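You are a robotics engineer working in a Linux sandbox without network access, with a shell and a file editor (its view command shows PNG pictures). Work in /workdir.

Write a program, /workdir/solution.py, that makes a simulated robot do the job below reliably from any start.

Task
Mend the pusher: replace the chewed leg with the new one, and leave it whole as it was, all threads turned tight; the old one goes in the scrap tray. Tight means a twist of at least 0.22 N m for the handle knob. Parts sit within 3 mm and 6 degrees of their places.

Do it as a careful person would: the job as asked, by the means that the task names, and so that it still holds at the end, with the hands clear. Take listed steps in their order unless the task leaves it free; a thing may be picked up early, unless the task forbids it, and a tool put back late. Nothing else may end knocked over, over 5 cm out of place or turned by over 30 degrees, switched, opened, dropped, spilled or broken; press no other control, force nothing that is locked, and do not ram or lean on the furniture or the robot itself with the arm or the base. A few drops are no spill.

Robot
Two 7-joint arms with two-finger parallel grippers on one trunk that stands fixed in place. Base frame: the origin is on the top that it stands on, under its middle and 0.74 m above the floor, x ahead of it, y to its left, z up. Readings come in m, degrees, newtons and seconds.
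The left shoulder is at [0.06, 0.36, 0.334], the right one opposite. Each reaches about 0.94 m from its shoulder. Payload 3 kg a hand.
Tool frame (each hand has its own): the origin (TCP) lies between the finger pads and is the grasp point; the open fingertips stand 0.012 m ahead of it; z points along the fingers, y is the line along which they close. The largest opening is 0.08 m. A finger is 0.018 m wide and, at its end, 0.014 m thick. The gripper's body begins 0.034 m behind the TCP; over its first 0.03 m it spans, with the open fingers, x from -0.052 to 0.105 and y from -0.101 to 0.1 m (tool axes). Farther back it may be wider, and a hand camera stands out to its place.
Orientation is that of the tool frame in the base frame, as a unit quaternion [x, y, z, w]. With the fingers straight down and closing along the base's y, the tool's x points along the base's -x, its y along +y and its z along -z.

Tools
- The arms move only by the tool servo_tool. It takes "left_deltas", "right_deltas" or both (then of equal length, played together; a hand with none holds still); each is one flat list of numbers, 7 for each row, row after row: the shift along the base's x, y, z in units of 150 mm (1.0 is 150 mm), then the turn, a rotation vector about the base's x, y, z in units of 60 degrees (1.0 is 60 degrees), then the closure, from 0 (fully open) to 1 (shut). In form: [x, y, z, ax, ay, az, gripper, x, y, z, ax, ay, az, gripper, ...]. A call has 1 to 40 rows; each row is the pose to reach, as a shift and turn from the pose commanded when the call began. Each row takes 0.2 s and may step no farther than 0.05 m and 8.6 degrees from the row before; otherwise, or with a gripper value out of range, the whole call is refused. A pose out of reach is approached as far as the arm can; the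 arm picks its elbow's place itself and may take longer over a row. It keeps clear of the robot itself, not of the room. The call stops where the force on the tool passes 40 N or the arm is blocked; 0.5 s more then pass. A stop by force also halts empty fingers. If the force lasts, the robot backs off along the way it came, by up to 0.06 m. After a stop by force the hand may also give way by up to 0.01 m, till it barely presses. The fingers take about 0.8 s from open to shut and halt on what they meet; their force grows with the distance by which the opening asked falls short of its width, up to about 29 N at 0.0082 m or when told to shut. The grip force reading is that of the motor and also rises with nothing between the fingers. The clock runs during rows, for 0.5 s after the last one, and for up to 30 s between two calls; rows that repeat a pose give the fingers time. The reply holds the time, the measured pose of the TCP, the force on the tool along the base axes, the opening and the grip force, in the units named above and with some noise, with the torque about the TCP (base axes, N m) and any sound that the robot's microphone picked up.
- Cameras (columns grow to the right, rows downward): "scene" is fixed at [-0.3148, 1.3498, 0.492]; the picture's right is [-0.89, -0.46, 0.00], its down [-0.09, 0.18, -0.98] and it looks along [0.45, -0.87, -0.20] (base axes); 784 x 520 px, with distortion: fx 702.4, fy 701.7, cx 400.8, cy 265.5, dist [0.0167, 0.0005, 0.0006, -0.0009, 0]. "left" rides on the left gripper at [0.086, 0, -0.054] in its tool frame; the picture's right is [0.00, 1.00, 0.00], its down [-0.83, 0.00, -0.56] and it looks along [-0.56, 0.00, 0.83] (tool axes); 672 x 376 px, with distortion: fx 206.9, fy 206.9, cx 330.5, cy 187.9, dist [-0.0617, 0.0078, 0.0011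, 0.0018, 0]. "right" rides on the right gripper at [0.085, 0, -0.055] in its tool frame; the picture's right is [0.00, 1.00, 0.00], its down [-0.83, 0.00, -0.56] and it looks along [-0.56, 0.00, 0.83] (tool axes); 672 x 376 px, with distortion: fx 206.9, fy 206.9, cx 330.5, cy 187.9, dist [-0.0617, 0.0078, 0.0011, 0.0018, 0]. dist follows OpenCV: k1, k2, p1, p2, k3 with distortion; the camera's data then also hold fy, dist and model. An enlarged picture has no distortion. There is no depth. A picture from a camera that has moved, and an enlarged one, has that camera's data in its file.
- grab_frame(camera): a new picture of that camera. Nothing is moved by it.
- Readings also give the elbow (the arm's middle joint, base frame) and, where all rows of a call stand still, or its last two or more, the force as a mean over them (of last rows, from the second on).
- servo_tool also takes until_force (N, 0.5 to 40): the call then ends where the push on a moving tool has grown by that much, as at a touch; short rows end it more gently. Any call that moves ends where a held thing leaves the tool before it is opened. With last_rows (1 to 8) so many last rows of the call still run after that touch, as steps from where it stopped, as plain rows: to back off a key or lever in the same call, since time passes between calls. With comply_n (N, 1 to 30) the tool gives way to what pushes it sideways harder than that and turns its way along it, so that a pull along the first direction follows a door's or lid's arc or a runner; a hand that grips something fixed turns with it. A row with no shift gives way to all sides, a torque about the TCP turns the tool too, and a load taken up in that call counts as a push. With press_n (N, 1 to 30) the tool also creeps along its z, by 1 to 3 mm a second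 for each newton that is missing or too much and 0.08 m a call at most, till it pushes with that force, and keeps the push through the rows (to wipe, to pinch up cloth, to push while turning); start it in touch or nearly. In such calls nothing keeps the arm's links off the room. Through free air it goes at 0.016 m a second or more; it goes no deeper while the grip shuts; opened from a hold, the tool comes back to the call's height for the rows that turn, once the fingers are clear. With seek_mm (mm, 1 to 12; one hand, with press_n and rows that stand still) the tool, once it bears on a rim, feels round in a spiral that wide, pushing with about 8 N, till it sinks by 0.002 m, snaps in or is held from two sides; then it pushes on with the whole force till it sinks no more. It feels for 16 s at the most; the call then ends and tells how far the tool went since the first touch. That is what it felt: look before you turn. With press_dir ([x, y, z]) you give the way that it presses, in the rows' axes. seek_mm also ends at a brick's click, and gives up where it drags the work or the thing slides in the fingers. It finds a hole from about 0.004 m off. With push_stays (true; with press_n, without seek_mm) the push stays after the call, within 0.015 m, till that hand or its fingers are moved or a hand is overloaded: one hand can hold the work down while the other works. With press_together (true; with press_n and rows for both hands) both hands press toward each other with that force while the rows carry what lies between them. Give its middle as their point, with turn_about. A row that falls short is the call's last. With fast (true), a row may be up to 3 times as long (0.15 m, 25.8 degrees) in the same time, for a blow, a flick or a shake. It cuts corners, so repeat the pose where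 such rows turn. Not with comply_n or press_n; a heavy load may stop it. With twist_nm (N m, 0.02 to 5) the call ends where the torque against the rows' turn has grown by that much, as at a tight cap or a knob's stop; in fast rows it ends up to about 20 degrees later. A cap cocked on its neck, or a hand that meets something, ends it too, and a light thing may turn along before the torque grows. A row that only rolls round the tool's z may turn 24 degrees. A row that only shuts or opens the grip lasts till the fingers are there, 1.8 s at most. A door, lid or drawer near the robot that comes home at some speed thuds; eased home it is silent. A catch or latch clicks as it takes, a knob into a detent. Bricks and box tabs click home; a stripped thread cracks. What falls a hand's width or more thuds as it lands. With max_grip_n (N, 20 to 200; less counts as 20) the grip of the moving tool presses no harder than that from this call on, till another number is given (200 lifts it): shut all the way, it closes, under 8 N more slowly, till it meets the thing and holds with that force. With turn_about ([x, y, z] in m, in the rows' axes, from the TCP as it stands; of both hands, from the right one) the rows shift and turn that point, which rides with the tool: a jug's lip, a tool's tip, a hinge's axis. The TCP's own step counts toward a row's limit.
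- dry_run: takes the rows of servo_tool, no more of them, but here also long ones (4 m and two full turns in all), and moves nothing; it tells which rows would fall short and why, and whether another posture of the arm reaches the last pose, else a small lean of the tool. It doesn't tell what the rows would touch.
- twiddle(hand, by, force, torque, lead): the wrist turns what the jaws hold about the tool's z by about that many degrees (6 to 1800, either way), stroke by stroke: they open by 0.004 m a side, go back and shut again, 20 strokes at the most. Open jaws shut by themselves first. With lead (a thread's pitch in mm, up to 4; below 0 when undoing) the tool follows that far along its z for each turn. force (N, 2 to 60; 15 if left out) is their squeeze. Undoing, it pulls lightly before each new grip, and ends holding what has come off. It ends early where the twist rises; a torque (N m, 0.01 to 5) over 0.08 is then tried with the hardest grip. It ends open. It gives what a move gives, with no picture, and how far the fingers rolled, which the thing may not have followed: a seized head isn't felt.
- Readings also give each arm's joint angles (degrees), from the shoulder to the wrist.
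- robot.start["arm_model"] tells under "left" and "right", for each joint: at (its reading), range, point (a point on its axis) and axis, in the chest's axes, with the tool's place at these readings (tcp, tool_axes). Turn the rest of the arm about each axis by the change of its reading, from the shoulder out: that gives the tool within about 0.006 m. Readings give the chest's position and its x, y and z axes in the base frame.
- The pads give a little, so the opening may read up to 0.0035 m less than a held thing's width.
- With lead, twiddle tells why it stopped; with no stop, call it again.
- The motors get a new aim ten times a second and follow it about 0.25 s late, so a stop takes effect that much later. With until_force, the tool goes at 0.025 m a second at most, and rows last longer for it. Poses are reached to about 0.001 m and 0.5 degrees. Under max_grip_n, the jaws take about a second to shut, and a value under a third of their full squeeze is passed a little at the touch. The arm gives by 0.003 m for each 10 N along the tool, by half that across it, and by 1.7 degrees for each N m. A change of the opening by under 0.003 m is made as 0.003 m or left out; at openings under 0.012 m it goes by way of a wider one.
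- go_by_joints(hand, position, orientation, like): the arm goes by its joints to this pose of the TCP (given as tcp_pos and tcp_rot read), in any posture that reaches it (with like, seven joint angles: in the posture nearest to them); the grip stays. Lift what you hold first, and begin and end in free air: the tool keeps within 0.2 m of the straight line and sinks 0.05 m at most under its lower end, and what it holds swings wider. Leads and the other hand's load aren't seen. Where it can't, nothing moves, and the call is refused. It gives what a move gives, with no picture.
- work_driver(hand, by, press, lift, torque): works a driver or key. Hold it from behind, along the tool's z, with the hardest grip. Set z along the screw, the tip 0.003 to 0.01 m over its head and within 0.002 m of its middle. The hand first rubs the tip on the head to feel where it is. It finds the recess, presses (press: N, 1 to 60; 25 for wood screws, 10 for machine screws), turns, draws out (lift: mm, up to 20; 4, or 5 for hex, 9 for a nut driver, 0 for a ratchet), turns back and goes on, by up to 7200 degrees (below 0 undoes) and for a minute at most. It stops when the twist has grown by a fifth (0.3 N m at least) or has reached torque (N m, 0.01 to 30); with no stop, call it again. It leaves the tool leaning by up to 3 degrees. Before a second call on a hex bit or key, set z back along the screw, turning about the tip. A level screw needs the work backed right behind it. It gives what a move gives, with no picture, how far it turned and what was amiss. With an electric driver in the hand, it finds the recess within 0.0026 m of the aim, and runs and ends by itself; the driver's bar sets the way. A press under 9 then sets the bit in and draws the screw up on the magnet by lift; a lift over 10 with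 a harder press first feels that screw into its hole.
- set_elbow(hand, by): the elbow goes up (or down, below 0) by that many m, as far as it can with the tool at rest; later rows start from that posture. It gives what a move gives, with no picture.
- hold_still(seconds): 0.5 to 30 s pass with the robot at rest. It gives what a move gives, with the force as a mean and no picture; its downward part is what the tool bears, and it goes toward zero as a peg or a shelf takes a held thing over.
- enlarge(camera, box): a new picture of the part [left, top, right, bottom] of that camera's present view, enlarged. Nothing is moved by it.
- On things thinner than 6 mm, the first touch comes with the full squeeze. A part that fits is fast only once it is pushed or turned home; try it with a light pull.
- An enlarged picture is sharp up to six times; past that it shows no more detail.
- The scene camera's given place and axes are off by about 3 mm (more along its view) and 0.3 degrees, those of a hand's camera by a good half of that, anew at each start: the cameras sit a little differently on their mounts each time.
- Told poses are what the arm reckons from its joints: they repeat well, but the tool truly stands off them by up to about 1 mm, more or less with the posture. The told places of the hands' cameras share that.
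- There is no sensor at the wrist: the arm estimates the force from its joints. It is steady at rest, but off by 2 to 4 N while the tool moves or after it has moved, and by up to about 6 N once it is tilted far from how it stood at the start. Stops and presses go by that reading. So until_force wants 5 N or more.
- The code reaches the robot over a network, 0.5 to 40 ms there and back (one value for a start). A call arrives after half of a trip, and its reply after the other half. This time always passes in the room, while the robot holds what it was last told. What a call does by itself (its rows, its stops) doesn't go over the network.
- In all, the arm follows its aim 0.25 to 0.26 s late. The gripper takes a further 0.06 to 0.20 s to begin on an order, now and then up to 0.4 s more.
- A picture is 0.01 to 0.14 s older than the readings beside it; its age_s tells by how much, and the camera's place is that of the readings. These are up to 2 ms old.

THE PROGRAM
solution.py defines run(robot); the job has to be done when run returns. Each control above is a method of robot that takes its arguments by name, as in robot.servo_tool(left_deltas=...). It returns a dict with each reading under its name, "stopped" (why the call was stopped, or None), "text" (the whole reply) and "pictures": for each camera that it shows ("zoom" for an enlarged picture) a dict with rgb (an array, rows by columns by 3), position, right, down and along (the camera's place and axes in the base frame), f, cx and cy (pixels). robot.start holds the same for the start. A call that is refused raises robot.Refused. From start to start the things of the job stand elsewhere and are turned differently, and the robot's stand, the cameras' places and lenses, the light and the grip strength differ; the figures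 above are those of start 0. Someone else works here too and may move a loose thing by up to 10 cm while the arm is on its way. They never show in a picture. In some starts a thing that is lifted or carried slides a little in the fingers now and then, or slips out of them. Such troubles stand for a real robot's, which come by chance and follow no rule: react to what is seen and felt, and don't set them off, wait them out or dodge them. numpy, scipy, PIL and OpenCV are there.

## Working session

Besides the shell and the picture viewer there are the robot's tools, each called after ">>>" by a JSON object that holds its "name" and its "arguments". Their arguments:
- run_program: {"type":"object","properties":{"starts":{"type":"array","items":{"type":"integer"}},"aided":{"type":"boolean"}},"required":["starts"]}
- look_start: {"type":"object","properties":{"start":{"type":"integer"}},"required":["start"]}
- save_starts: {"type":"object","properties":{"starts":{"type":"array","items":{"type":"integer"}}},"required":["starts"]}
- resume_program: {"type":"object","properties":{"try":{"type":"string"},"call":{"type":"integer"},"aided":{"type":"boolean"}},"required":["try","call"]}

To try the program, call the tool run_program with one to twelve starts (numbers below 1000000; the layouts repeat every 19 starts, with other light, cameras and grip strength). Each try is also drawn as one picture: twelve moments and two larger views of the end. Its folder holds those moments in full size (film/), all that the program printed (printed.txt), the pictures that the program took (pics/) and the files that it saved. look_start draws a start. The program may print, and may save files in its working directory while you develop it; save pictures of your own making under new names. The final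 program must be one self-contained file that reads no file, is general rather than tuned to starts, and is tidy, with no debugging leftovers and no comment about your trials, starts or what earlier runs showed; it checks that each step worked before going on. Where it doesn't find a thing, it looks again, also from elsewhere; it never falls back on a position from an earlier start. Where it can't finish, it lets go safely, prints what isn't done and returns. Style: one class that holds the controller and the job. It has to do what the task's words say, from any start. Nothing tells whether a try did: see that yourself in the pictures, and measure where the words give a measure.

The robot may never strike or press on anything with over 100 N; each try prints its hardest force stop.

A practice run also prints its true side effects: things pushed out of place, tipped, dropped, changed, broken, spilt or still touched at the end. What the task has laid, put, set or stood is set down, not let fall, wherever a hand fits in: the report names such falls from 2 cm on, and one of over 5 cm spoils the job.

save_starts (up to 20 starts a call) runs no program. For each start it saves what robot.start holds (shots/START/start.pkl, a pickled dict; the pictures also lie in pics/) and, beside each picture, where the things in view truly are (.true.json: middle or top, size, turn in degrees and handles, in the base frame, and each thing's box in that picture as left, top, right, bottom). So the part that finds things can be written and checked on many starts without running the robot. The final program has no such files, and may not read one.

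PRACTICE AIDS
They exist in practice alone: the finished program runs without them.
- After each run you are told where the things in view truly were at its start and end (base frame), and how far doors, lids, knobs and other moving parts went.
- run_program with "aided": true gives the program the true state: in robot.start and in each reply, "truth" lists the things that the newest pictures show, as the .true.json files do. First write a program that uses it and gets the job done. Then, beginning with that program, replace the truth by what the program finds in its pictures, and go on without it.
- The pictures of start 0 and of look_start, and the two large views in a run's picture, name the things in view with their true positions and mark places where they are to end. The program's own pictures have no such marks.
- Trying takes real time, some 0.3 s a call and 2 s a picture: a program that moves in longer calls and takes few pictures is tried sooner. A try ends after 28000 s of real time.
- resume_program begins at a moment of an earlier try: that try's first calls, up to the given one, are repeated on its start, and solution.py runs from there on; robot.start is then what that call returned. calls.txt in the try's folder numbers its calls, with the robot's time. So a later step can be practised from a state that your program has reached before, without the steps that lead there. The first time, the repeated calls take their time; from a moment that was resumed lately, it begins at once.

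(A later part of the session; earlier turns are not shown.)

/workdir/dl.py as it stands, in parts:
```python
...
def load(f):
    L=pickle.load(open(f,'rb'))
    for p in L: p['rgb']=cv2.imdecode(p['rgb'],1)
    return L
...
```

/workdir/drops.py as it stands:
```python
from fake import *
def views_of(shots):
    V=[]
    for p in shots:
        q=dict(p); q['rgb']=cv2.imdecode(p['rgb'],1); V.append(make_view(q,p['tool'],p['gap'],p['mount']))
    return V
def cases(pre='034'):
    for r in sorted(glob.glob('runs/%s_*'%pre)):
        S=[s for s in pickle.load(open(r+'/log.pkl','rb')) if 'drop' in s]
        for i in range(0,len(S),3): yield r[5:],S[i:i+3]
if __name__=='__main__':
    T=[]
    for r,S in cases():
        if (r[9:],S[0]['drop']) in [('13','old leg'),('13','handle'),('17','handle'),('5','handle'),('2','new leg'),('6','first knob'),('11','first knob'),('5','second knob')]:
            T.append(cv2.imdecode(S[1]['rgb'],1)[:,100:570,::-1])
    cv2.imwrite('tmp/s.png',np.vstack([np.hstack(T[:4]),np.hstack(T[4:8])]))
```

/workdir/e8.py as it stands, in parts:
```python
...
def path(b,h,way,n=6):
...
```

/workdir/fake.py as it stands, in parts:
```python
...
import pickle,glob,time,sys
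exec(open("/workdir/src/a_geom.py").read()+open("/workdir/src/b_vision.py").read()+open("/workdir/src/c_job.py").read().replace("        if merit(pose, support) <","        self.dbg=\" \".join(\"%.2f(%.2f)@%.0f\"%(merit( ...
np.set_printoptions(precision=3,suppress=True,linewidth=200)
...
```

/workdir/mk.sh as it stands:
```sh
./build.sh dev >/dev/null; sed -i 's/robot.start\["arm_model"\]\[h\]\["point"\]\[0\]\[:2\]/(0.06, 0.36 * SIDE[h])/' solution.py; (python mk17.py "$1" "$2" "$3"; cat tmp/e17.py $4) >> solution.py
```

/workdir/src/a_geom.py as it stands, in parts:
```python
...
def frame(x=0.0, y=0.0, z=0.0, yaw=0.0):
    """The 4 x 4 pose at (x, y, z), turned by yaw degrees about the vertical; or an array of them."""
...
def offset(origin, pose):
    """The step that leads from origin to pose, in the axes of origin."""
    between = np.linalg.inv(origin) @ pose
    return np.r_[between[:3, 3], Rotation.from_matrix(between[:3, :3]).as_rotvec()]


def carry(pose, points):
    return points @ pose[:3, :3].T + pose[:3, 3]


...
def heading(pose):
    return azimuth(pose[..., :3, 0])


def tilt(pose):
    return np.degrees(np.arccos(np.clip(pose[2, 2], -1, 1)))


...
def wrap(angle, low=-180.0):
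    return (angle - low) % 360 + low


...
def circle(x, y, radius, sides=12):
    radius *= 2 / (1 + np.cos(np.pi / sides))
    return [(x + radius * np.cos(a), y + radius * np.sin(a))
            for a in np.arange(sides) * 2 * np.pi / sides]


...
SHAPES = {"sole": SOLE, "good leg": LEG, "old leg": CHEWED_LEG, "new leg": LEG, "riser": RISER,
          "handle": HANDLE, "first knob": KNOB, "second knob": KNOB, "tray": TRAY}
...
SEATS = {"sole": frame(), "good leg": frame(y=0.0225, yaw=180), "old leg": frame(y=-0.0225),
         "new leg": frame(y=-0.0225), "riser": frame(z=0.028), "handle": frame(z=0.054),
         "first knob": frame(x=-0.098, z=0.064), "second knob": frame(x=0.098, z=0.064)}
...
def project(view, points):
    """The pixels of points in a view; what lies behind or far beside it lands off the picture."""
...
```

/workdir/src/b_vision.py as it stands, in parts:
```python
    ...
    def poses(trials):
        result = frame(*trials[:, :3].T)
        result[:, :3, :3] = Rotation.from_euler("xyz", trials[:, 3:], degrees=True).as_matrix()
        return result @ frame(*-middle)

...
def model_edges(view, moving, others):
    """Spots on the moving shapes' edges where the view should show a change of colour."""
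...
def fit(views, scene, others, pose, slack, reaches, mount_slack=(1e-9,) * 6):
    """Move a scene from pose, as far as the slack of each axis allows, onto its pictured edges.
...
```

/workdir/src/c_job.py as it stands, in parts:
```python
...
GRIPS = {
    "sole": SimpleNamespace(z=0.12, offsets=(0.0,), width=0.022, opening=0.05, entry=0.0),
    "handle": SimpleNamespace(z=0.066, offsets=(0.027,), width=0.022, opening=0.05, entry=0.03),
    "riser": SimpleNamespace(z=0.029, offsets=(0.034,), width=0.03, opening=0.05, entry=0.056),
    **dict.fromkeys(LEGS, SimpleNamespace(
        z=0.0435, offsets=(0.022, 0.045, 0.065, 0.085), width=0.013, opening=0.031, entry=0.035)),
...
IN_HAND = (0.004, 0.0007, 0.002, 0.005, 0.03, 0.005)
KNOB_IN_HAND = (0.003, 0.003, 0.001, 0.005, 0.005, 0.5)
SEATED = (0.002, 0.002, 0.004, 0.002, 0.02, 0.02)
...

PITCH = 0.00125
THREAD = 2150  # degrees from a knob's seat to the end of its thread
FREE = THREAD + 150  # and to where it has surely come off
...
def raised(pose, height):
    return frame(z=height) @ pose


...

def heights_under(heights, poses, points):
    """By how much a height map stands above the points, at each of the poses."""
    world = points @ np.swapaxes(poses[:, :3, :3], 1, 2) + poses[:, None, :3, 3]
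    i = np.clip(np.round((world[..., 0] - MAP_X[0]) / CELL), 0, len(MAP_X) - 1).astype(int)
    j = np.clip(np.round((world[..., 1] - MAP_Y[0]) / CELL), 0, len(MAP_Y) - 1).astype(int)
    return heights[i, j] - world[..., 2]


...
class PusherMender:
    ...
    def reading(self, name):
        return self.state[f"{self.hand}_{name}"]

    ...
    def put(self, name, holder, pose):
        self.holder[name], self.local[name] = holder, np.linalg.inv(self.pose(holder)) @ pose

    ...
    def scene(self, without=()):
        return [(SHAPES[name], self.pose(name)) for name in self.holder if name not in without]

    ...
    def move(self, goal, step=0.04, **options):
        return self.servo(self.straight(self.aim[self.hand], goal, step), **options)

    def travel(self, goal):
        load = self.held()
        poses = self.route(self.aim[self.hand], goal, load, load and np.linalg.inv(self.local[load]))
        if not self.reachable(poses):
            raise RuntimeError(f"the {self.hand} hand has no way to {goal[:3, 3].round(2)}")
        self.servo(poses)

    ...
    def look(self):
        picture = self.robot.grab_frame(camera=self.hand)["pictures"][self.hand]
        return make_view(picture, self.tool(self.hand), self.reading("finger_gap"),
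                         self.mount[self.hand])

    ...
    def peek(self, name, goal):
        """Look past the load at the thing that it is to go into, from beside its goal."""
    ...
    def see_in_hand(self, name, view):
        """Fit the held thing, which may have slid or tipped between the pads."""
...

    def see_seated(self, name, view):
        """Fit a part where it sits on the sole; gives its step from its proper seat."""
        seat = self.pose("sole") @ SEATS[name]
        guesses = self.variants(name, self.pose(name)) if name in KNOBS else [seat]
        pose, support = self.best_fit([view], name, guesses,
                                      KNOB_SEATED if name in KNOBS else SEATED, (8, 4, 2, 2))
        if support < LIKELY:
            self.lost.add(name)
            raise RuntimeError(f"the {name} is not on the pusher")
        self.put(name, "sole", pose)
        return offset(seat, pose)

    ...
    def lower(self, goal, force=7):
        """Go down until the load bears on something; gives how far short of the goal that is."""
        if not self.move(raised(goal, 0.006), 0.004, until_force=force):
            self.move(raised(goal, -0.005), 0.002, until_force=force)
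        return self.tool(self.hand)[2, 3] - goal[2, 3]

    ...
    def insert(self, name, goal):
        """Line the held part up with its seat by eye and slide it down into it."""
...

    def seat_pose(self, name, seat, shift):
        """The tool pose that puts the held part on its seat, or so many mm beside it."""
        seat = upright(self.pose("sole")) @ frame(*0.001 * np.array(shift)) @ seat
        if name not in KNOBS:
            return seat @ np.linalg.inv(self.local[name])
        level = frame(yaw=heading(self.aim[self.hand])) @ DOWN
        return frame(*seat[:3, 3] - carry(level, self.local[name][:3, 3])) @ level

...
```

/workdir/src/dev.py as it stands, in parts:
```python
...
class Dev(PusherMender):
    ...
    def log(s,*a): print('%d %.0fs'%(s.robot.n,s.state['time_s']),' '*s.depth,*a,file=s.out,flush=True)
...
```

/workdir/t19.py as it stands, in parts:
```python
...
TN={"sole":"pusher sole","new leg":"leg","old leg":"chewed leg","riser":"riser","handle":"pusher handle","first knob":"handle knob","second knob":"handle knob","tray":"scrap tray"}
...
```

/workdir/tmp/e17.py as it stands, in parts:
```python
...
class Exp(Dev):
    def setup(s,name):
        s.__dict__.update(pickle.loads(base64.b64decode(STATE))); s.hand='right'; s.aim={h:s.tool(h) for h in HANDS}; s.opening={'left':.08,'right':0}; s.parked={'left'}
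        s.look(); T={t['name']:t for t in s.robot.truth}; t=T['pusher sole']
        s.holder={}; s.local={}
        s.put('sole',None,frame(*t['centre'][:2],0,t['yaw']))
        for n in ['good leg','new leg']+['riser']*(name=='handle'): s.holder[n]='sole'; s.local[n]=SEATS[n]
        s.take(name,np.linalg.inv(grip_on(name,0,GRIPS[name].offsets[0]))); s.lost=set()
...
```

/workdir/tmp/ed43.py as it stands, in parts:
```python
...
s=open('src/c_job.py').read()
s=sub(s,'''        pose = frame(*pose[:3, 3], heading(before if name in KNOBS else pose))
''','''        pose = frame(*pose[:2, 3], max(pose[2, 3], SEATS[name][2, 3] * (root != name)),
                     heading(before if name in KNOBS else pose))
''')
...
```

```bash
cd /workdir && cat src/a_geom.py src/b_vision.py
```

```text
"""Mend the pusher: swap its chewed leg for the new one and screw it together again."""

from contextlib import suppress
from itertools import product
from types import SimpleNamespace

import cv2
import numpy as np
from scipy import ndimage
from scipy.spatial import ConvexHull
from scipy.spatial.transform import Rotation

HANDS = ("left", "right")
OTHER = {"left": "right", "right": "left"}
SIDE = {"left": 1, "right": -1}
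DOWN = np.diag([1.0, -1.0, -1.0, 1.0])  # turns an upright frame into a tool with its fingers down

# Colours, as bounds on log(red / green), log(green / blue), log(red) and the first less the
# second, each against the table's; and how gently a colour's likeness fades at its bounds.
TABLE, ORANGE, LIGHT_WOOD, DARK_WOOD, BLACK, RED, GREY, BRASS = range(8)
COLOURS = np.array([
    [(-0.09, -0.12, -1.3, -9.00), (0.12, 0.16, 9.0, 0.07)],
    [(0.33, 0.22, -1.4, -9.00), (0.80, 9.00, 9.0, 9.00)],
    [(0.13, -0.06, -1.1, 0.00), (0.42, 0.36, 9.0, 9.00)],
    [(0.01, -0.22, -1.7, 0.07), (0.45, 0.22, 9.0, 9.00)],
    [(-9.00, -9.00, -9.0, -9.00), (0.08, 0.02, -0.6, 9.00)],
    [(0.42, -9.00, -9.0, -9.00), (9.00, 0.08, 9.0, 9.00)],
    [(-9.00, -9.00, -0.9, -9.00), (0.02, -0.10, 9.0, 9.00)],
    [(-0.14, 0.05, -0.9, -9.00), (0.25, 9.00, 9.0, 9.00)]], np.float32)
FADE = np.array([0.06, 0.1, 0.3, 0.06], np.float32)

# Maps of the table are indexed [x, y].
CELL = 0.005
MAP_X, MAP_Y = np.arange(-0.2, 0.85, CELL), np.arange(-0.8, 0.8, CELL)
GRID = np.stack(np.meshgrid(MAP_X, MAP_Y, [0.0], indexing="ij"), axis=-1)[:, :, 0]


def frame(x=0.0, y=0.0, z=0.0, yaw=0.0):
    """The 4 x 4 pose at (x, y, z), turned by yaw degrees about the vertical; or an array of them."""
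    x, y, z, yaw = np.broadcast_arrays(x, y, z, np.radians(yaw))
    pose = np.zeros(x.shape + (4, 4)) + np.eye(4)
    pose[..., :3, 3] = np.stack([x, y, z], axis=-1)
    pose[..., 0, 0] = pose[..., 1, 1] = np.cos(yaw)
    pose[..., 1, 0], pose[..., 0, 1] = np.sin(yaw), -np.sin(yaw)
    return pose


def nudge(step):
    """The pose that shifts by step[:3] and turns by the rotation vector step[3:]."""
    pose = np.eye(4)
    pose[:3, :3] = Rotation.from_rotvec(step[3:]).as_matrix()
    pose[:3, 3] = step[:3]
    return pose


def offset(origin, pose):
    """The step that leads from origin to pose, in the axes of origin."""
    between = np.linalg.inv(origin) @ pose
    return np.r_[between[:3, 3], Rotation.from_matrix(between[:3, :3]).as_rotvec()]


def carry(pose, points):
    return points @ pose[:3, :3].T + pose[:3, 3]


def azimuth(vector):
    return np.degrees(np.arctan2(vector[..., 1], vector[..., 0]))


def heading(pose):
    return azimuth(pose[..., :3, 0])


def tilt(pose):
    return np.degrees(np.arccos(np.clip(pose[2, 2], -1, 1)))


def rolled(degrees):
    return nudge([0, 0, 0, np.radians(degrees), 0, 0])


def wrap(angle, low=-180.0):
    return (angle - low) % 360 + low


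def solid(corners, colour):
    """A convex piece, from its corners in mm: its face planes, and spots along its edges."""
    corners = np.array(corners, float) / 1000
    hull = ConvexHull(corners)
    spots, ways = [], []
    for face, neighbours in enumerate(hull.neighbors):
        for other in neighbours:
            if other > face and hull.equations[face, :3] @ hull.equations[other, :3] < 0.99999:
                a, b = corners[np.intersect1d(hull.simplices[face], hull.simplices[other])]
                length = np.linalg.norm(b - a)
                count = int(np.ceil(length / (0.004 if length > 0.05 else 0.0025)))
                spots += [a + (b - a) * (i + 0.5) / count for i in range(count)]
                ways += [(b - a) / length] * count
    return SimpleNamespace(corners=corners, planes=np.unique(hull.equations.round(7), axis=0),
                           spots=np.array(spots), ways=np.array(ways), colour=colour)


def prism(outline, bottom, top, colour):
    return solid([(x, y, z) for x, y in outline for z in (bottom, top)], colour)


def block(xs, ys, zs, colour):
    return prism([(x, y) for x in xs for y in ys], *zs, colour)


def circle(x, y, radius, sides=12):
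    radius *= 2 / (1 + np.cos(np.pi / sides))
    return [(x + radius * np.cos(a), y + radius * np.sin(a))
            for a in np.arange(sides) * 2 * np.pi / sides]


def finger_shape(gap):
    """The hand in its tool frame, a little oversize, with the fingers this far apart."""
    inner = 500 * gap - 2
    fingers = [solid([(x, side * (inner + y), z) for x in (-12, 12)
                      for y, z in ((0, 14), (18, 14), (18, -8), (0, -8))]
                     + [(x, side * (inner + y), -36) for x in (-14, 14) for y in (8, 34)], GREY)
               for side in (-1, 1)]
    return fingers + [block((-40, 24), (-105, 105), (-50, -31), GREY)]


# Each part stands on z = 0 of its own frame, with x along its length. Sizes are in mm.
LEG = ([block((-110, 110), (-6.5, 6.5), (2, 43), ORANGE),
        block((-105, 105), (-4, 4), (0, 2), BLACK)]
       + [prism([(x - 8, 6.4), (x + 8, 6.4), (x + 11, 16.3), (x - 11, 16.3)], 8, 28.1, ORANGE)
          for x in (-45, 45)])
CHEWED_LEG = LEG + [solid([(x, y, z) for y in (-6.7, -6.4) for x, z in (
    (-99, 2), (-99, 15), (-80, 21), (-30, 25), (30, 26), (58, 22), (85, 15), (85, 2))], BLACK)]
SOLE = ([block((-120, 120), (-16, 16), (0, 28), TABLE)]
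        + [solid([(*xy, z) for radius, z in ((3.8, 46), (3.8, 76), (2.8, 77))
                  for xy in circle(x, 0, radius)], GREY) for x in (-98, 98)])
RISER = [block((-119.8, 119.8), (-15, 15), (0, 26), DARK_WOOD)]
HANDLE = [block((-119.8, 119.8), (-15, 15), (0, 10), LIGHT_WOOD)] + [
    solid([(x, y, z) for x, z in outline for y in (-10.5, 10.5)], LIGHT_WOOD) for outline in (
        [(-50.5, 54), (-46, 68), (-34, 75.5), (34, 75.5), (46, 68), (50.5, 54)],
        [(-54, 9), (-50.5, 55), (-35, 55), (-38, 9)],
        [(54, 9), (50.5, 55), (35, 55), (38, 9)],
        [(-50, 9), (-50, 21), (50, 21), (50, 9)])]
KNOB = [prism(circle(0, 0, 10.3), 0.3, 12, BLACK),
        *(prism(circle(0, 0, 6.1), z, z + 0.5, BRASS) for z in (0, 24.5))] + [
    prism([(r * np.cos(np.radians(lobe + a)), r * np.sin(np.radians(lobe + a)))
           for r, a in ((0, 0), (13.7, -36), (17, -8), (17.4, 0), (17, 8), (13.7, 36))],
          11, 24.3, BLACK) for lobe in range(0, 360, 72)]
TRAY = [block((-132, 132), (-40, 40), (0, 4), RED)] + [
    prism([(sx * x, sy * y) for x, y in outline for sx in xs for sy in ys], 0, 30, RED)
    for side in (-1, 1) for outline, xs, ys in (
        ([(132, 39.5), (128.5, 42.5)], (-1, 1), [side]),
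        ([(135, 36), (133, 40.5), (132, 40.5)], [side], (-1, 1)))]

SHAPES = {"sole": SOLE, "good leg": LEG, "old leg": CHEWED_LEG, "new leg": LEG, "riser": RISER,
          "handle": HANDLE, "first knob": KNOB, "second knob": KNOB, "tray": TRAY}
# Where each part belongs, in the frame of the sole.
SEATS = {"sole": frame(), "good leg": frame(y=0.0225, yaw=180), "old leg": frame(y=-0.0225),
         "new leg": frame(y=-0.0225), "riser": frame(z=0.028), "handle": frame(z=0.054),
         "first knob": frame(x=-0.098, z=0.064), "second knob": frame(x=0.098, z=0.064)}


def spots_on(shape):
    return np.vstack([piece.spots for piece in shape])


def grounded(shape, pose):
    """The pose at the height where the shape just touches the table."""
    return frame(z=-min(carry(pose, piece.corners)[:, 2].min() for piece in shape)) @ pose


def within(shape, points, margin):
    return np.any([(points @ piece.planes[:, :3].T + piece.planes[:, 3]).max(axis=1) < margin
                   for piece in shape], axis=0)


def cast(scene, origins, rays):
    """For each ray: how far off it first meets a (shape, pose) of the scene, and what colour."""
    depth, colour = np.full(len(rays), np.inf), np.full(len(rays), TABLE)
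    for shape, pose in scene:
        start, way = carry(np.linalg.inv(pose), origins), rays @ pose[:3, :3]
        for piece in shape:
            rate = way @ piece.planes[:, :3].T + 1e-12
            reach = -(start @ piece.planes[:, :3].T + piece.planes[:, 3]) / rate
            enter = np.where(rate < 0, reach, -np.inf).max(axis=1)
            leave = np.where(rate > 0, reach, np.inf).min(axis=1)
            first = (0 < enter) & (enter < leave) & (enter < depth)
            depth[first], colour[first] = enter[first], piece.colour
    return depth, colour


def project(view, points):
    """The pixels of points in a view; what lies behind or far beside it lands off the picture."""
    seen = (points - view.camera[:3, 3]) @ view.camera[:3, :3]
    x, y = np.moveaxis(seen[..., :2] / np.maximum(seen[..., 2:], 1e-4), -1, 0).clip(-2.5, 2.5)
    k1, k2, p1, p2, k3 = view.distortion
    r = x * x + y * y
    gain = 1 + r * (k1 + r * (k2 + r * k3))
    bent = np.stack([x * gain + 2 * p1 * x * y + p2 * (r + 2 * x * x),
                     y * gain + 2 * p2 * x * y + p1 * (r + 2 * y * y)], axis=-1)
    return bent * view.focus + view.centre


def sample(image, pixels):
    """The image's values at a 2-d array of pixels; zero off the picture."""
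    return cv2.remap(image, pixels.astype(np.float32), None, cv2.INTER_LINEAR)


def log_colour(rgb):
    red, green, blue = np.moveaxis(np.log(rgb + 8), -1, 0)
    return np.stack([red - green, green - blue, red, red - 2 * green + blue], axis=-1)


def likeness(view, rgb, colour):
    """How well, from 0 to 1, colours out of a view match a material."""
    shade = log_colour(rgb) - view.table
    inside = np.minimum(shade - COLOURS[colour, 0], COLOURS[colour, 1] - shade)
    return np.clip(0.5 + inside / FADE, 0, 1).min(axis=-1)


def make_view(picture, tool, gap, mount):
    """A hand camera's picture with its corrected pose, the table's colour and the hand masked."""
    camera = np.eye(4)
    camera[:3] = np.transpose([picture[key] for key in ("right", "down", "along", "position")])
    rgb = cv2.GaussianBlur(picture["rgb"].astype(np.float32), (0, 0), 0.6)
    shade = log_colour(rgb[::2, ::2]).reshape(-1, 4)
    table = np.array([0.19, 0.28, 5.0, -0.09])
    for spread in ((0.13, 0.14, 0.8, 0.12), (0.05, 0.07, 0.8, 0.06)):
        near = (abs(shade - table) < spread).all(axis=1)
        table = np.median(shade[near], axis=0) if near.any() else table
    view = SimpleNamespace(camera=camera @ mount, rgb=rgb, table=table,
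                           distortion=picture.get("dist", np.zeros(5)),
                           focus=np.array([picture["f"], picture.get("fy", picture["f"])]),
                           centre=np.array([picture["cx"], picture["cy"]]),
                           clear=np.ones(rgb.shape[:2], np.float32))
    return masked(view, [(finger_shape(gap), tool)])


def masked(view, scene, margin=0):
    """The view without what the scene covers in it, and so many pixels around that."""
    clear = np.ones_like(view.clear)
    for shape, pose in scene:
        for piece in shape:
            outline = project(view, carry(pose, np.vstack([piece.corners, piece.spots])))
            cv2.fillConvexPoly(clear, cv2.convexHull(outline.round().astype(np.int32)), 0)
    clear = view.clear * cv2.erode(clear, np.ones((2 * margin + 1,) * 2))
    return SimpleNamespace(**{**vars(view), "clear": clear})


def evidence(views, points, colour):
    """For each view and each point of a grid: its likeness to a material, and if it is seen."""
    pixels = [project(view, points) for view in views]
    return (np.array([likeness(view, sample(view.rgb, at), colour)
                      for view, at in zip(views, pixels)]),
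            np.array([sample(view.clear, at) > 0.99 for view, at in zip(views, pixels)]))


def unlike_table(views, points):
    """Where no view that sees a point of a grid shows plain table there, free of any edge."""
    match, seen = evidence(views, points, TABLE)
    contrast = [sample(cv2.morphologyEx(np.log(view.rgb[..., 1] + 8), cv2.MORPH_GRADIENT,
                                        np.ones((3, 3))), project(view, points)) for view in views]
    return seen.any(axis=0) & ~((match * seen > 0.5) & (np.array(contrast) < 0.12)).any(axis=0)


def top_view(scene, xs, ys):
    """The height and the colour of a scene seen from straight above, indexed [x, y]."""
    above = np.stack(np.meshgrid(xs, ys, [1.0], indexing="ij"), axis=-1).reshape(-1, 3)
    depth, colour = cast(scene, above, np.tile([0.0, 0.0, -1.0], (len(above), 1)))
    return np.maximum(1 - depth, 0).reshape(len(xs), -1), colour.reshape(len(xs), -1)


def search(views, scene, low, high, yaws, count):
    """The likeliest places of a scene on the table between two corners, by its top faces."""
    cell = 0.003
    span = cell * np.arange(-52, 53)
    height, colour = top_view(scene, span, span)
    level = np.round(height / 0.012)
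    xs, ys = (np.arange(a - 0.15, b + 0.15, cell) for a, b in zip(low, high))
    layers = []
    for tint, step in sorted(set(zip(colour[height > 0], level[height > 0]))):
        face = (colour == tint) & (level == step)
        if tint != TABLE and face.sum() > 60:
            rim = ndimage.binary_dilation(face, iterations=4) & (colour != tint)
            grid = np.stack(np.meshgrid(xs, ys, [height[face].mean()], indexing="ij"), axis=-1)
            match, seen = evidence(views, grid[:, :, 0], tint)
            agreed = ((match * seen).sum(axis=0) / (seen.sum(axis=0) + 0.5)) ** 2
            layers.append((np.float32(face / face.sum() - rim / rim.sum()), np.float32(agreed)))
    scores = np.zeros((len(yaws), len(xs), len(ys)), np.float32)
    for score, yaw in zip(scores, yaws):
        turn = cv2.getRotationMatrix2D((52, 52), yaw, 1)
        for stencil, match in layers:
            score += cv2.filter2D(match, -1, cv2.warpAffine(stencil, turn, stencil.shape))
    scores = scores[:, 50:-50, 50:-50]
    places = []
    for _ in range(count):
        k, i, j = np.unravel_index(scores.argmax(), scores.shape)
        places.append(frame(xs[50 + i], ys[50 + j], 0, yaws[k]))
        scores[:, max(i - 6, 0):i + 7, max(j - 6, 0):j + 7] = -1
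    return places


def search_fallen(views, shape, others, ceiling):
    """Likely poses of a shape that lies anyhow under a height map: its colours fill it in all views."""
    colours, rng = list({piece.colour for piece in shape} - {BRASS}), np.random.default_rng(0)
    grid = np.stack(np.meshgrid(MAP_X, MAP_Y, np.arange(0.0025, 0.15, CELL), indexing="ij"), axis=-1)
    free = grid[..., 2] < ceiling[..., None]
    points = grid[free]
    sheet = np.resize(points, (len(points) // 1000 + 1, 1000, 3))
    both = np.max([evidence(views, sheet, colour) for colour in colours], axis=0)
    match, seen = both.reshape(2, len(views), -1)[..., :len(points)]
    likely = (match * seen > 0.5).any(axis=0)
    for shown, view in zip(seen, views):
        eye = view.camera[:3, 3]
        depth, tint = cast(others, eye, points[likely] - eye)
        shown[likely] *= (depth > 1) & ~np.isin(tint, colours)
    filled = np.zeros(free.shape)
    filled[free] = 1e-9 + likely * ((match * seen).sum(axis=0) / (seen.sum(axis=0) + 0.3)) ** 3

    spots = spots_on(shape)
    probes = rng.uniform(spots.min(axis=0) - 0.012, spots.max(axis=0) + 0.012, (4000, 3))
    probes = np.vstack([probes[within(shape, probes, 0)][:100],
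                        probes[within(shape, probes, 0.012) & ~within(shape, probes, 0.005)][:100]])
    middle = probes[:100].mean(axis=0)

    def poses(trials):
        result = frame(*trials[:, :3].T)
        result[:, :3, :3] = Rotation.from_euler("xyz", trials[:, 3:], degrees=True).as_matrix()
        return result @ frame(*-middle)

    def score(trials):
        placed = poses(trials)
        cells = np.round((probes @ np.swapaxes(placed[:, :3, :3], 1, 2) + placed[:, None, :3, 3]
                          - grid[0, 0, 0]) / CELL).astype(int)
        value = filled.flat[np.ravel_multi_index(np.moveaxis(cells, -1, 0), free.shape, "clip")]
        value[cells[..., 2] < 0] = 0
        return value[:, :100].mean(axis=1) - 0.6 * value[:, 100:].mean(axis=1)

    found = []
    for roll in range(-180, 180, 45):
        for yaw in (0, 180):
            seeds = rng.choice(points, 1000, p=filled[free] / filled.sum())
            trials = np.c_[seeds, rng.uniform((roll - 22, -15, yaw - 90), (roll + 22, 15, yaw + 90),
                                              (1000, 3))]
            for spread in np.geomspace(1, 0.1, 16):
                best = trials[np.argsort(-score(trials))[:int(4 + 50 * spread)]]
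                trials = np.vstack([best, best[rng.integers(len(best), size=250)] + spread
                                    * rng.normal(0, (0.012, 0.012, 0.008, 10, 5, 10), (250, 6))])
            found.append(poses(best[:1])[0])
    return found


def model_edges(view, moving, others):
    """Spots on the moving shapes' edges where the view should show a change of colour."""
    pieces = [(piece, pose) for shape, pose in moving for piece in shape]
    spots = np.vstack([carry(pose, piece.spots) for piece, pose in pieces])
    ways = np.vstack([piece.ways @ pose[:3, :3].T for piece, pose in pieces])
    own = np.concatenate([np.full(len(piece.spots), piece.colour) for piece, _ in pieces])
    eye = view.camera[:3, 3]
    rays = spots - eye
    across = np.cross(rays, ways)
    distance = np.linalg.norm(rays, axis=1)
    keep = ((sample(view.clear, project(view, spots)[None])[0] > 0.99)
            & (np.linalg.norm(across, axis=1) > 0.3 * distance))
    keep[keep] = cast(moving + others, eye, rays[keep])[0] > 1 - 0.0007 / distance[keep]
    spots, ways, own, rays, across = (a[keep] for a in (spots, ways, own, rays, across))
    across *= (distance[keep] / view.focus[0] / np.linalg.norm(across, axis=1))[:, None]
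    far_a, a, b, far_b = (cast(moving + others, eye, rays + side * across)[1]
                          for side in (-1.8, -0.4, 0.4, 1.8))
    keep = (a != b) & (a == far_a) & (b == far_b) & ((a == own) | (b == own))
    return spots[keep], ways[keep], across[keep], a[keep], b[keep]


def measure_edges(view, moving, others, reach):
    """Seek each model edge in the picture, up to reach pixels across it.

    Gives the spots, the pixels that each moves across its edge per metre, the pixels by which
    the picture's edge lies off, and how clear that edge is, from 0 to 1.
    """
    spots, ways, across, before, after = model_edges(view, moving, others)
    if not len(spots):
        return np.zeros((0, 3)), np.zeros((0, 3)), np.zeros(0), np.zeros(0)
    pixels = project(view, spots)
    slope = np.stack([(project(view, spots + 1e-5 * axis) - pixels) / 1e-5
                      for axis in np.eye(3)], axis=-1)
    normal = np.einsum("nij,nj->ni", slope, ways)[:, ::-1] * [1, -1]
    normal /= np.linalg.norm(normal, axis=1, keepdims=True)
    normal *= np.sign(np.einsum("ni,nij,nj->n", normal, slope, across))[:, None]
    steps = np.arange(-reach - 3, reach + 3.1, 0.5)
    line = pixels[:, None] + steps[:, None] * normal[:, None]
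    rgb = sample(view.rgb, line)
    lean = likeness(view, rgb, after[:, None]) - likeness(view, rgb, before[:, None])
    jump = ndimage.correlate1d(lean, np.array([-1, -1, -1, -1, 0, 1, 1, 1, 1]) / 8, axis=1)
    change = np.linalg.norm(ndimage.correlate1d(np.log(rgb + 8), [-1, 0, 0, 0, 1], axis=1), axis=2)
    hidden = ndimage.minimum_filter1d(sample(view.clear, line), 7, axis=1) < 0.99
    merit = (jump + 0.5 * np.minimum(change, 0.5) - 0.2 * abs(steps) / reach - 9 * hidden)[:, 6:-6]
    rows, best = np.arange(len(spots))[:, None], merit.argmax(axis=1) + 6
    around = rgb[rows, best[:, None] + np.arange(-4, 5)]
    contrast = around[:, -1] - around[:, 0]
    share = (np.einsum("nkc,nc->nk", around - around[:, :1], contrast)
             / ((contrast ** 2).sum(axis=1, keepdims=True) + 1e-3))
    miss = steps[best] + 2.25 - 0.5 * share.clip(0, 1).sum(axis=1)
    strength = np.clip(2.5 * jump[rows[:, 0], best], 0, 1)
    shown = ~hidden[:, len(steps) // 2]
    pull = np.einsum("ni,nij->nj", normal, slope)
    return spots[shown], pull[shown], miss[shown], strength[shown]


def motion_rows(spots, pull, pose):
    """How the spots move across their edges for a step in the axes of pose."""
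    return np.hstack([pull @ pose[:3, :3], np.cross(spots - pose[:3, 3], pull) @ pose[:3, :3]])


def fit(views, scene, others, pose, slack, reaches, mount_slack=(1e-9,) * 6):
    """Move a scene from pose, as far as the slack of each axis allows, onto its pictured edges.

    Gives the pose, the share of edges found in the worst seen direction, and the correction
    of the camera's mount.
    """
    spread = np.r_[slack, mount_slack]
    step = np.zeros(12)
    for reach in reaches:
        here, mount = pose @ nudge(step[:6]), nudge(step[6:])
        moving = [(shape, here @ seat) for shape, seat in scene]
        rows, misses, strengths = [], [], []
        for view in views:
            view = SimpleNamespace(**{**vars(view), "camera": view.camera @ mount})
            spots, pull, miss, strength = measure_edges(view, moving, others, reach)
            rows.append(np.hstack([motion_rows(spots, pull, here),
                                   -motion_rows(spots, pull, view.camera)]) * spread)
            misses.append(miss)
            strengths.append(strength)
        rows, miss, strength = np.vstack(rows), np.concatenate(misses), np.concatenate(strengths)
        change = np.zeros(12)
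        for scale in np.geomspace(reach, max(0.5, reach / 6), 6):
            weight = 0.5 * strength / (1 + ((miss - rows @ change) / scale) ** 2)
            change = np.linalg.solve((rows.T * weight) @ rows + np.eye(12),
                                     (rows.T * weight) @ miss - step / spread)
        step += change * spread
    found = (strength > 0.5) & (abs(miss - rows @ change) < 1.2)
    telling = (rows[:, :2] / spread[:2]) ** 2
    telling /= telling.sum(axis=1, keepdims=True) + 1e-9
    support = ((found @ telling ** 2) / ((telling ** 2).sum(axis=0) + 1)).min()
    return pose @ nudge(step[:6]), support, nudge(step[6:])
```

```bash
cd /workdir && cat ed.py mk17.py && cp -r src tmp/src_044 && cat > tmp/p50.py <<'EOF'
import sys; sys.path.insert(0,'/workdir')
p='/workdir/src/c_job.py'; s=open(p).read()
def sub(a,b):
    global s
    assert s.count(a)==1,(s.count(a),a); s=s.replace(a,b)
sub('''KNOB_IN_HAND = (''','''TIPPED = (0.001, 0.0003, 0.0002, 0.002, 0.06, 0.003)  # in the tool's axes
KNOB_IN_HAND = (''')
sub('''PITCH = 0.00125
''','''STUD_TOP = 0.077
PITCH = 0.00125
''')
sub('''def heights_under(heights''','''def wiggle(pose):
    """Poses that feel round a pose in a widening spiral, swinging a little, and come back to it."""
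    rows = np.arange(1, 39)
    reach, phase = 0.0035 * np.minimum(rows / 28, 1), 2 * np.pi * rows
    steps = frame(reach * np.cos(phase / 8), reach * np.sin(phase / 8), 0, 300 * reach * np.sin(phase / 13))
    return [*(pose @ steps), pose, pose]


def heights_under(heights''')
sub('''    def see_seated(self''','''    def see_tipping(self, name):
        """By how many degrees the held bar has turned between the pads since it was last seen."""
        tool, local = self.tool(self.hand), self.local[name]
        pose = fit([self.look()], [(SHAPES[name], local)], self.scene([name]), tool, TIPPED, (10, 5, 3, 2))[0]
        self.put(name, self.hand, pose @ local)
        self.taken = self.local[name]
        return abs(np.degrees(offset(tool, pose)[4]))

    def see_seated(self''')
sub('''    def seat_pose(self''','''    def find_studs(self, name, seat):
        """Wiggle the held bar on the tips of the studs. True if both of its ends then sink freely."""
        height = STUD_TOP - seat[2, 3] - 0.0035
        touch = raised(self.seat_pose(name, seat), height)
        self.move(touch, 0.002)
        self.servo(wiggle(touch))
        self.see_tipping(name)
        deeper = raised(self.seat_pose(name, seat), height - 0.004)
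        stopped = self.move(deeper, 0.001, until_force=7)
        return self.see_tipping(name) < 1 and not stopped

    def seat_pose(self''')
sub('def seat_pose(self, name, seat, shift):','def seat_pose(self, name, seat, shift=(0, 0)):')
open(p,'w').write(s)
EOF
python tmp/p50.py && cat > tmp/e20.py <<'EOF'
class Exp4(Exp):
    def see_tipping(s,name):
        r=super().see_tipping(name); T={t['name']:t for t in s.robot.truth}; t=T[TN[name]]
        s.o.append('ez %.1f d %.1f est %.1f true %s'%((s.tool(s.hand)-s.want)[2,3]*1000,r,tilt(s.pose(name)),t['tilt'])); return r
    def servo(s,poses,*a,**k):
        s.want=poses[-1]; return super().servo(poses,*a,**k)
    def mend(s):
        name=NAME; s.setup(name); style=GRIPS[name]; s.width=s.reading('finger_gap')
        seat0=SEATS[name]@frame(yaw=180*(abs(wrap(heading(s.pose(name))-heading(s.pose('sole'))))>90))
        rng=np.random.default_rng(OFFS[1])
        for k in range(OFFS[0]):
            dx,n,f=rng.normal(0,OFFS[2],3).clip(-7,7)
            s.peek('sole',s.pose('sole')@seat0)
            seat=seat0@frame(dx/1000,(n+f)/2000,0,np.degrees((n-f)/196))
            s.travel(raised(s.seat_pose(name,seat),style.entry+.004)); s.see_in_hand(name,s.look()); s.move(raised(s.seat_pose(name,seat),style.entry),0.01)
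            s.o=['%.1f %.1f %.1f hand %.1f'%(dx,n,f,np.degrees(s.local[name][2,0]))]
            ok=s.find_studs(name,seat); goal=s.seat_pose(name,seat); s.o.append(ok)
            if ok: s.o.append('low %.1f'%(1000*s.lower(goal)))
            s.look(); T={t['name']:t for t in s.robot.truth}; t=T[TN[name]]
            s.o.append('tilt %s foot %.0f'%(t['tilt'],1000*t['foot_top_z'][0]))
            s.move(raised(goal,style.entry),0.008)
            print(*s.o,sep=' | ')
MENDER=Exp4
EOF
bash mk.sh 045_start108 riser "(12,1,1.6)" tmp/e20.py; python -c "import solution"; ls; ls runs 2>/dev/null | tail -3
```

```text
def sub(s,a,b):
    assert s.count(a)==1,(s.count(a),a); return s.replace(a,b)
def cut(s,a,b,new):
    assert s.count(a)==1,(s.count(a),a)
    i=s.index(a); j=s.index(b,i); return s[:i]+new+s[j:]
import pickle,base64,sys,glob,zlib
S=pickle.load(open(sorted(glob.glob('runs/%s/state_*.pkl'%sys.argv[1]))[-1],'rb'))
import numpy as np
print("STATE=%r\nNAME=%r\nOFFS=%s"%(base64.b64encode(pickle.dumps({k:S[k] for k in('mount','bare','clutter')})),sys.argv[2],sys.argv[3]))
base.py
build.sh
col.py
dl.py
drops.py
e1.py
e2.py
e3.py
e4.py
e5.py
e6.py
e7.py
e8.py
e9.py
ed.py
fake.py
ik.py
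lay.py
lg.sh
mk.sh
mk17.py
mont.py
mv.sh
pics
pr.sh
rl.sh
runs
shot.py
shots
solution.py
src
stall.py
start0
t1.py
t10.py
t11.py
t12.py
t13.py
t14.py
t15.py
t16.py
t17.py
t18.py
t19.py
t2.py
t20.py
t21.py
t22.py
t23.py
t24.py
t25.py
t26.py
t27.py
t28.py
t29.py
t3.py
t30.py
t31.py
t32.py
t33.py
t4.py
t5.py
t6.py
t7.py
t8.py
t9.py
t_col.py
t_plot.py
tile.py
tmp
vl.py
walk.py
047_start108
048_start108
049_start108
```

>>> {"name": "resume_program", "arguments": {"try": "044_start108", "call": 406, "aided": true}}

```text
start 108: the program ran to its end; ended at 826 s after 191 calls; force stops 0; side effects: pb riser is still touched; picture: runs/050_start108/film.png
truly, at the start (base frame, m): pusher sole middle [0.363, 0.052, 0.039], turned -132.0 degrees; leg middle [0.129, -0.098, 0.022], turned 168.0 degrees; leg middle [0.377, 0.04, 0.022], turned 48.0 degrees; riser middle [0.363, 0.052, 0.041], turned -132.0 degrees; pusher handle middle [0.363, 0.052, 0.092], turned -132.0 degrees; handle knob middle [0.429, 0.124, 0.076], turned -132.0 degrees; handle knob middle [0.297, -0.022, 0.076], turned -132.0 degrees; chewed leg middle [0.35, 0.063, 0.022], turned -132.0 degrees; scrap top [0.32, -0.352, 0.004], turned 94.0 degrees; pusher leaflet middle [0.58, 0.022, 0.133], turned -90.0 degrees; clamp knob middle [0.4, 0.352, 0.013], turned -70.0 degrees; scrap tray middle [0.32, -0.352, 0.015], turned 94.0 degrees; clamp knob middle [0.4, 0.427, 0.013], turned -90.0 degrees; feather middle [0.308, 0.368, 0.008], turned -90.0 degrees
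truly, at the end (base frame, m): pusher sole middle [0.373, 0.043, 0.039], turned -127.0 degrees; leg middle [0.359, 0.054, 0.022], turned -127.0 degrees; leg middle [0.387, 0.033, 0.022], turned 53.0 degrees; riser middle [0.374, 0.043, 0.099], turned -128.0 degrees; pusher handle middle [0.221, 0.142, 0.038], turned -83.0 degrees; handle knob middle [0.341, 0.241, 0.013], turned 121.0 degrees; handle knob middle [0.38, -0.097, 0.013], turned 124.0 degrees; chewed leg middle [0.322, -0.355, 0.026], turned -86.0 degrees; scrap top [0.32, -0.352, 0.004], turned 94.0 degrees; pusher leaflet middle [0.58, 0.022, 0.133], turned -90.0 degrees; clamp knob middle [0.4, 0.352, 0.013], turned -70.0 degrees; feather middle [0.308, 0.368, 0.008], turned -90.0 degrees; scrap tray middle [0.32, -0.352, 0.015], turned 94.0 degrees; feather middle [0.225, 0.367, 0.008], turned -88.0 degrees; feather middle [0.309, 0.416, 0.008], turned -93.0 degrees; clamp knob middle [0.4, 0.427, 0.013], turned -90.0 degrees
0.6 1.3 0.5 hand 0.2 | ez -0.3 d 0.1 est 0.4 true 0 | ez 0.1 d 0.1 est 0.1 true 0 | True | low -0.8 | tilt 0 foot 28
-2.1 1.4 0.7 hand -0.1 | ez -0.3 d 1.8 est 1.7 true 0 | ez -0.6 d 0.9 est 1.1 true 2 | True | low -0.9 | tilt 0 foot 28
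-0.9 0.9 0.6 hand -2.5 | ez 0.0 d 0.3 est 0.3 true 0 | ez -0.1 d 0.0 est 0.3 true 0 | True | low -0.2 | tilt 0 foot 28
0.5 0.0 0.9 hand -3.0 | ez -0.1 d 0.0 est 0.1 true 0 | ez 0.2 d 0.1 est 0.1 true 0 | True | low -0.8 | tilt 0 foot 28
-1.2 -0.3 -0.8 hand -3.1 | ez -0.5 d 0.2 est 0.0 true 1 | ez 0.1 d 0.7 est 0.7 true 1 | True | low -0.9 | tilt 0 foot 28
1.0 0.1 -0.5 hand -2.9 | ez -0.7 d 0.0 est 0.2 true 0 | ez -0.2 d 0.2 est 0.1 true 0 | True | low -0.8 | tilt 0 foot 28
-1.3 -0.4 0.0 hand -3.0 | ez -0.8 d 0.3 est 0.2 true 0 | ez -0.2 d 0.0 est 0.2 true 0 | True | low -0.8 | tilt 0 foot 28
-0.4 2.1 1.6 hand -3.0 | ez -0.7 d 0.4 est 0.7 true 1 | ez -0.4 d 1.9 est 2.0 true 0 | False | tilt 0 foot 70
-4.3 -3.0 -0.3 hand -3.4 | ez -1.0 d 1.2 est 1.0 true 0 | ez -0.7 d 0.1 est 0.1 true 1 | True | low -1.3 | tilt 0 foot 28
-0.7 0.3 0.3 hand -4.7 | ez 0.4 d 0.3 est 0.2 true 1 | ez -0.1 d 0.2 est 0.3 true 1 | True | low -1.2 | tilt 0 foot 28
3.4 -1.8 -0.6 hand -9.6 | ez -1.1 d 0.2 est 0.1 true 0 | ez -0.8 d 0.1 est 0.2 true 0 | True | low -0.3 | tilt 0 foot 28
3.3 1.0 1.1 hand -9.9 | ez -1.0 d 1.1 est 1.0 true 0 | ez -0.5 d 0.3 est 0.3 true 1 | True | low -1.2 | tilt 0 foot 28
```

```bash
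cd /workdir && cat t33.py shot.py | head -90; ls runs/050_start108 | head -20; python - <<'EOF'
import pickle
S=pickle.load(open('runs/050_start108/log.pkl','rb'))
print(len(S)); print([t for t in S[8]['truth'] if t['name']=='riser'])
EOF
```

```text
from drops import *
T=[]
for r in sys.argv[2:]:
  S=pickle.load(open('runs/%s/log.pkl'%r,'rb')); name=sys.argv[1]; TN={'riser':'riser','handle':'pusher handle'}[name]
  for s in S[1:]:
    if (s['tool']@np.linalg.inv(grip_on(name,0,0)))[2,3]>0.078 or s['holder'].get(name) not in HANDS: continue
    t=[t for t in s['truth'] if t['name']==TN][0]; true=np.degrees((t['centre'][2]-t['size'][2]/2-t['foot_top_z'][0])/0.12)
    v=views_of([s])[0]; P=s['poses']; ot=[(SHAPES[n],P[n]) for n in P if n!=name]; loc=np.linalg.inv(s['tool'])@P[name]; sc=[(SHAPES[name],np.eye(4))]
    pit=lambda p: np.degrees((p[:3,:3].T@s['tool'][:3,2])[0]*0+ (p[2,0]))
    a=fit([v],sc,ot,P[name],IN_HAND,(10,5,3,2))
    F=[fit([v],sc,ot,s['tool']@nudge([0,0,0,0,l,0])@loc,(0.001,0.0005,0.001,0.003,0.02,0.003),(3,2)) for l in np.arange(-0.075,0.08,0.025)]
    b=max(F,key=lambda f:f[1])
    print(s['call'],'true %.1f (%d) | old %.1f %.2f | new %.1f %.2f |'%(true,t['tilt'],pit(a[0]),a[1],pit(b[0]),b[1]),' '.join('%.1f:%.2f'%(pit(f[0]),f[1]) for f in F))
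    if abs(abs(pit(a[0]))-true)>1 or true>4:
        im=cv2.resize(np.uint8(cv2.imdecode(s['rgb'],1)[...,::-1]),None,fx=2,fy=2,interpolation=cv2.INTER_CUBIC)
        for p in project(v,model_edges(v,[(SHAPES[name],a[0])],ot)[0]): cv2.circle(im,tuple(np.int32(p*2+.5)),1,(0,255,0),-1)
        cv2.putText(im,str(s['call']),(470,60),0,.7,(0,255,255)); T.append(im[30:560,460:860])
if T: cv2.imwrite('tmp/s.png',np.hstack(T[:4]))
# shot.py run call[:fitindex] ... -> tmp/s.png  (overlay of fits; call:r = raw)
from vl import *
run=sys.argv[1]; L={p['call']:p for p in load('runs/%s/log.pkl'%run)}
ims=[]
for a in sys.argv[2:]:
    c,_,k=a.partition(':'); p=L[int(c)]; v=V(p,p['mount'])
    if k=='r' or not p['fits']: im=cv2.resize(p['rgb'][...,::-1],None,fx=2,fy=2,interpolation=cv2.INTER_CUBIC); t=''
    else:
        name,pose,sup,slack,before,poses,group=p['fits'][int(k or 0)]
        mov=[(SHAPES[n],pose@np.linalg.inv(before)@poses[n]) for n in group]; oth=[(SHAPES[n],poses[n]) for n in poses if n not in group]
        im=overlay(v,mov,oth); t='%s %.2f'%(name,sup)
    im=np.ascontiguousarray(im[:,W0:W1]) if (W0:=int(os.environ.get('X0',270)))is not None and (W1:=int(os.environ.get('X1',1070))) else im
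    cv2.putText(im,a+' '+t,(5,20),0,0.6,(255,255,0),2); ims.append(im)
n=int(os.environ.get('C',2))
while len(ims)%n and len(ims)>n: ims.append(ims[0]*0)
im=np.vstack([np.hstack(ims[i:i+n]) for i in range(0,len(ims),n)]); s=float(os.environ.get('S',1))
cv2.imwrite('tmp/s.png',cv2.resize(im,None,fx=s,fy=s,interpolation=cv2.INTER_AREA))
calls.txt
film
film.png
log.pkl
log.txt
moves.txt
pics
printed.txt
solution.py
state_191.pkl
61
[{'name': 'riser', 'centre': [0.371, 0.048, 0.087], 'size': [0.24, 0.03, 0.026], 'yaw': -129.0, 'tilt': 0, 'foot_top_z': [0.073, 0.1]}]
```

```bash
cd /workdir && cat > t34.py <<'EOF'
from drops import *
S=pickle.load(open('runs/%s/log.pkl'%sys.argv[1],'rb')); name=sys.argv[2]; TN={'riser':'riser','handle':'pusher handle'}[name]
T=[]
for k in map(int,sys.argv[3:]):
    s=S[k]; t=[t for t in s['truth'] if t['name']==TN][0]
    v=views_of([s])[0]; P=s['poses']; ot=[(SHAPES[n],P[n]) for n in P if n!=name]; loc=np.linalg.inv(s['tool'])@P[name]
    p=fit([v],[(SHAPES[name],loc)],ot,s['tool'],(0.001, 0.0003, 0.0002, 0.002, 0.06, 0.003),(10,5,3,2))
    a=fit([v],[(SHAPES[name],np.eye(4))],ot,P[name],IN_HAND,(10,5,3,2))
    print(k,s['call'],t['centre'],t['foot_top_z'],t['tilt'],'piv',np.round(offset(s['tool'],p[0])*np.r_[[1000]*3,[57.3]*3],1),'%.2f'%p[1],'old',np.round(offset(P[name],a[0])*np.r_[[1000]*3,[57.3]*3],1),'%.2f'%a[1], 'bel',np.round(carry(P[name],np.array([0,0,.013]))*1000,1),'%.1f'%np.degrees(P[name][2,0]))
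    im=cv2.resize(np.uint8(cv2.imdecode(s['rgb'],1)[...,::-1]),None,fx=2,fy=2,interpolation=cv2.INTER_CUBIC)
    for q in project(v,model_edges(v,[(SHAPES[name],p[0]@loc)],ot)[0]): cv2.circle(im,tuple(np.int32(q*2+.5)),1,(0,255,0),-1)
    cv2.putText(im,str(k),(470,60),0,.7,(0,255,255)); T.append(im[30:660,460:860])
cv2.imwrite('tmp/s.png',np.hstack(T[:4]))
EOF
python t34.py 050_start108 riser 7 8 38 39 37 2 3 4 9 10
```

```text
7 23 [0.37, 0.048, 0.102] [0.089, 0.115] 0 piv [ 0.1  0.3  0.  -0.  -0.1  0.1] 0.85 old [ 0.1 -0.4 -0.2  0.  -0.  -0. ] 0.85 bel [369.3  48.1 100.9] 0.5
8 27 [0.371, 0.048, 0.087] [0.073, 0.1] 0 piv [-0.7 -0.5 -0.   0.   1.8 -0.1] 0.74 old [ 0.2  0.7  0.5 -0.  -0.8  0. ] 0.91 bel [369.4  48.6  86.3] -0.1
38 123 [0.376, 0.045, 0.087] [0.073, 0.101] 1 piv [ 0.2  0.1  0.  -0.  -0.4  0.1] 0.85 old [ 0.  -0.2  0.1  0.  -0.  -0.1] 0.91 bel [375.3  45.4  86. ] -0.3
39 125 [0.375, 0.046, 0.083] [0.07, 0.096] 0 piv [-0.9 -0.2 -0.   0.   1.9 -0.1] 0.86 old [ 0.1  0.2  1.1 -0.  -0.6  0.1] 0.90 bel [374.8  45.8  82.1] 0.1
37 119 [0.375, 0.046, 0.101] [0.088, 0.115] 0 piv [-0.3 -0.2 -0.   0.   0.3 -0.1] 0.92 old [-0.1  0.2 -0.  -0.  -0.3  0.1] 0.92 bel [374.4  45.9 100.5] 0.1
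2 7 [0.366, 0.049, 0.102] [0.088, 0.116] 0 piv [ 0.1 -0.1  0.   0.  -0.1 -0. ] 0.93 old [ 0.   0.2 -0.4 -0.  -0.1  0. ] 0.92 bel [364.9  49.1 101.2] -0.3
3 11 [0.367, 0.049, 0.087] [0.073, 0.1] 0 piv [-0.1 -0.   0.   0.  -0.1  0. ] 0.63 old [-0.   0.4  0.6 -0.  -0.8  0.1] 0.92 bel [366.1  49.2  86.3] -0.2
4 13 [0.366, 0.048, 0.083] [0.07, 0.097] 0 piv [-0.2 -0.  -0.   0.   0.1 -0. ] 0.92 old [-0.2  0.1  0.3 -0.   0.  -0. ] 0.93 bel [365.7  48.6  82.7] -0.2
9 29 [0.37, 0.048, 0.084] [0.067, 0.1] 2 piv [ 0.2  0.2  0.  -0.  -0.9  0.1] 0.92 old [-0.3 -0.1 -0.6  0.   0.3 -0.1] 0.87 bel [369.2  48.4  81.9] -0.1
10 32 [0.37, 0.048, 0.041] [0.028, 0.054] 0 piv [-0.   0.2 -0.  -0.   0.3  0.1] 0.85 old [ 0.1 -0.1  0.1  0.  -0.1 -0.1] 0.85 bel [369.5  48.6  40. ] 0.2
```

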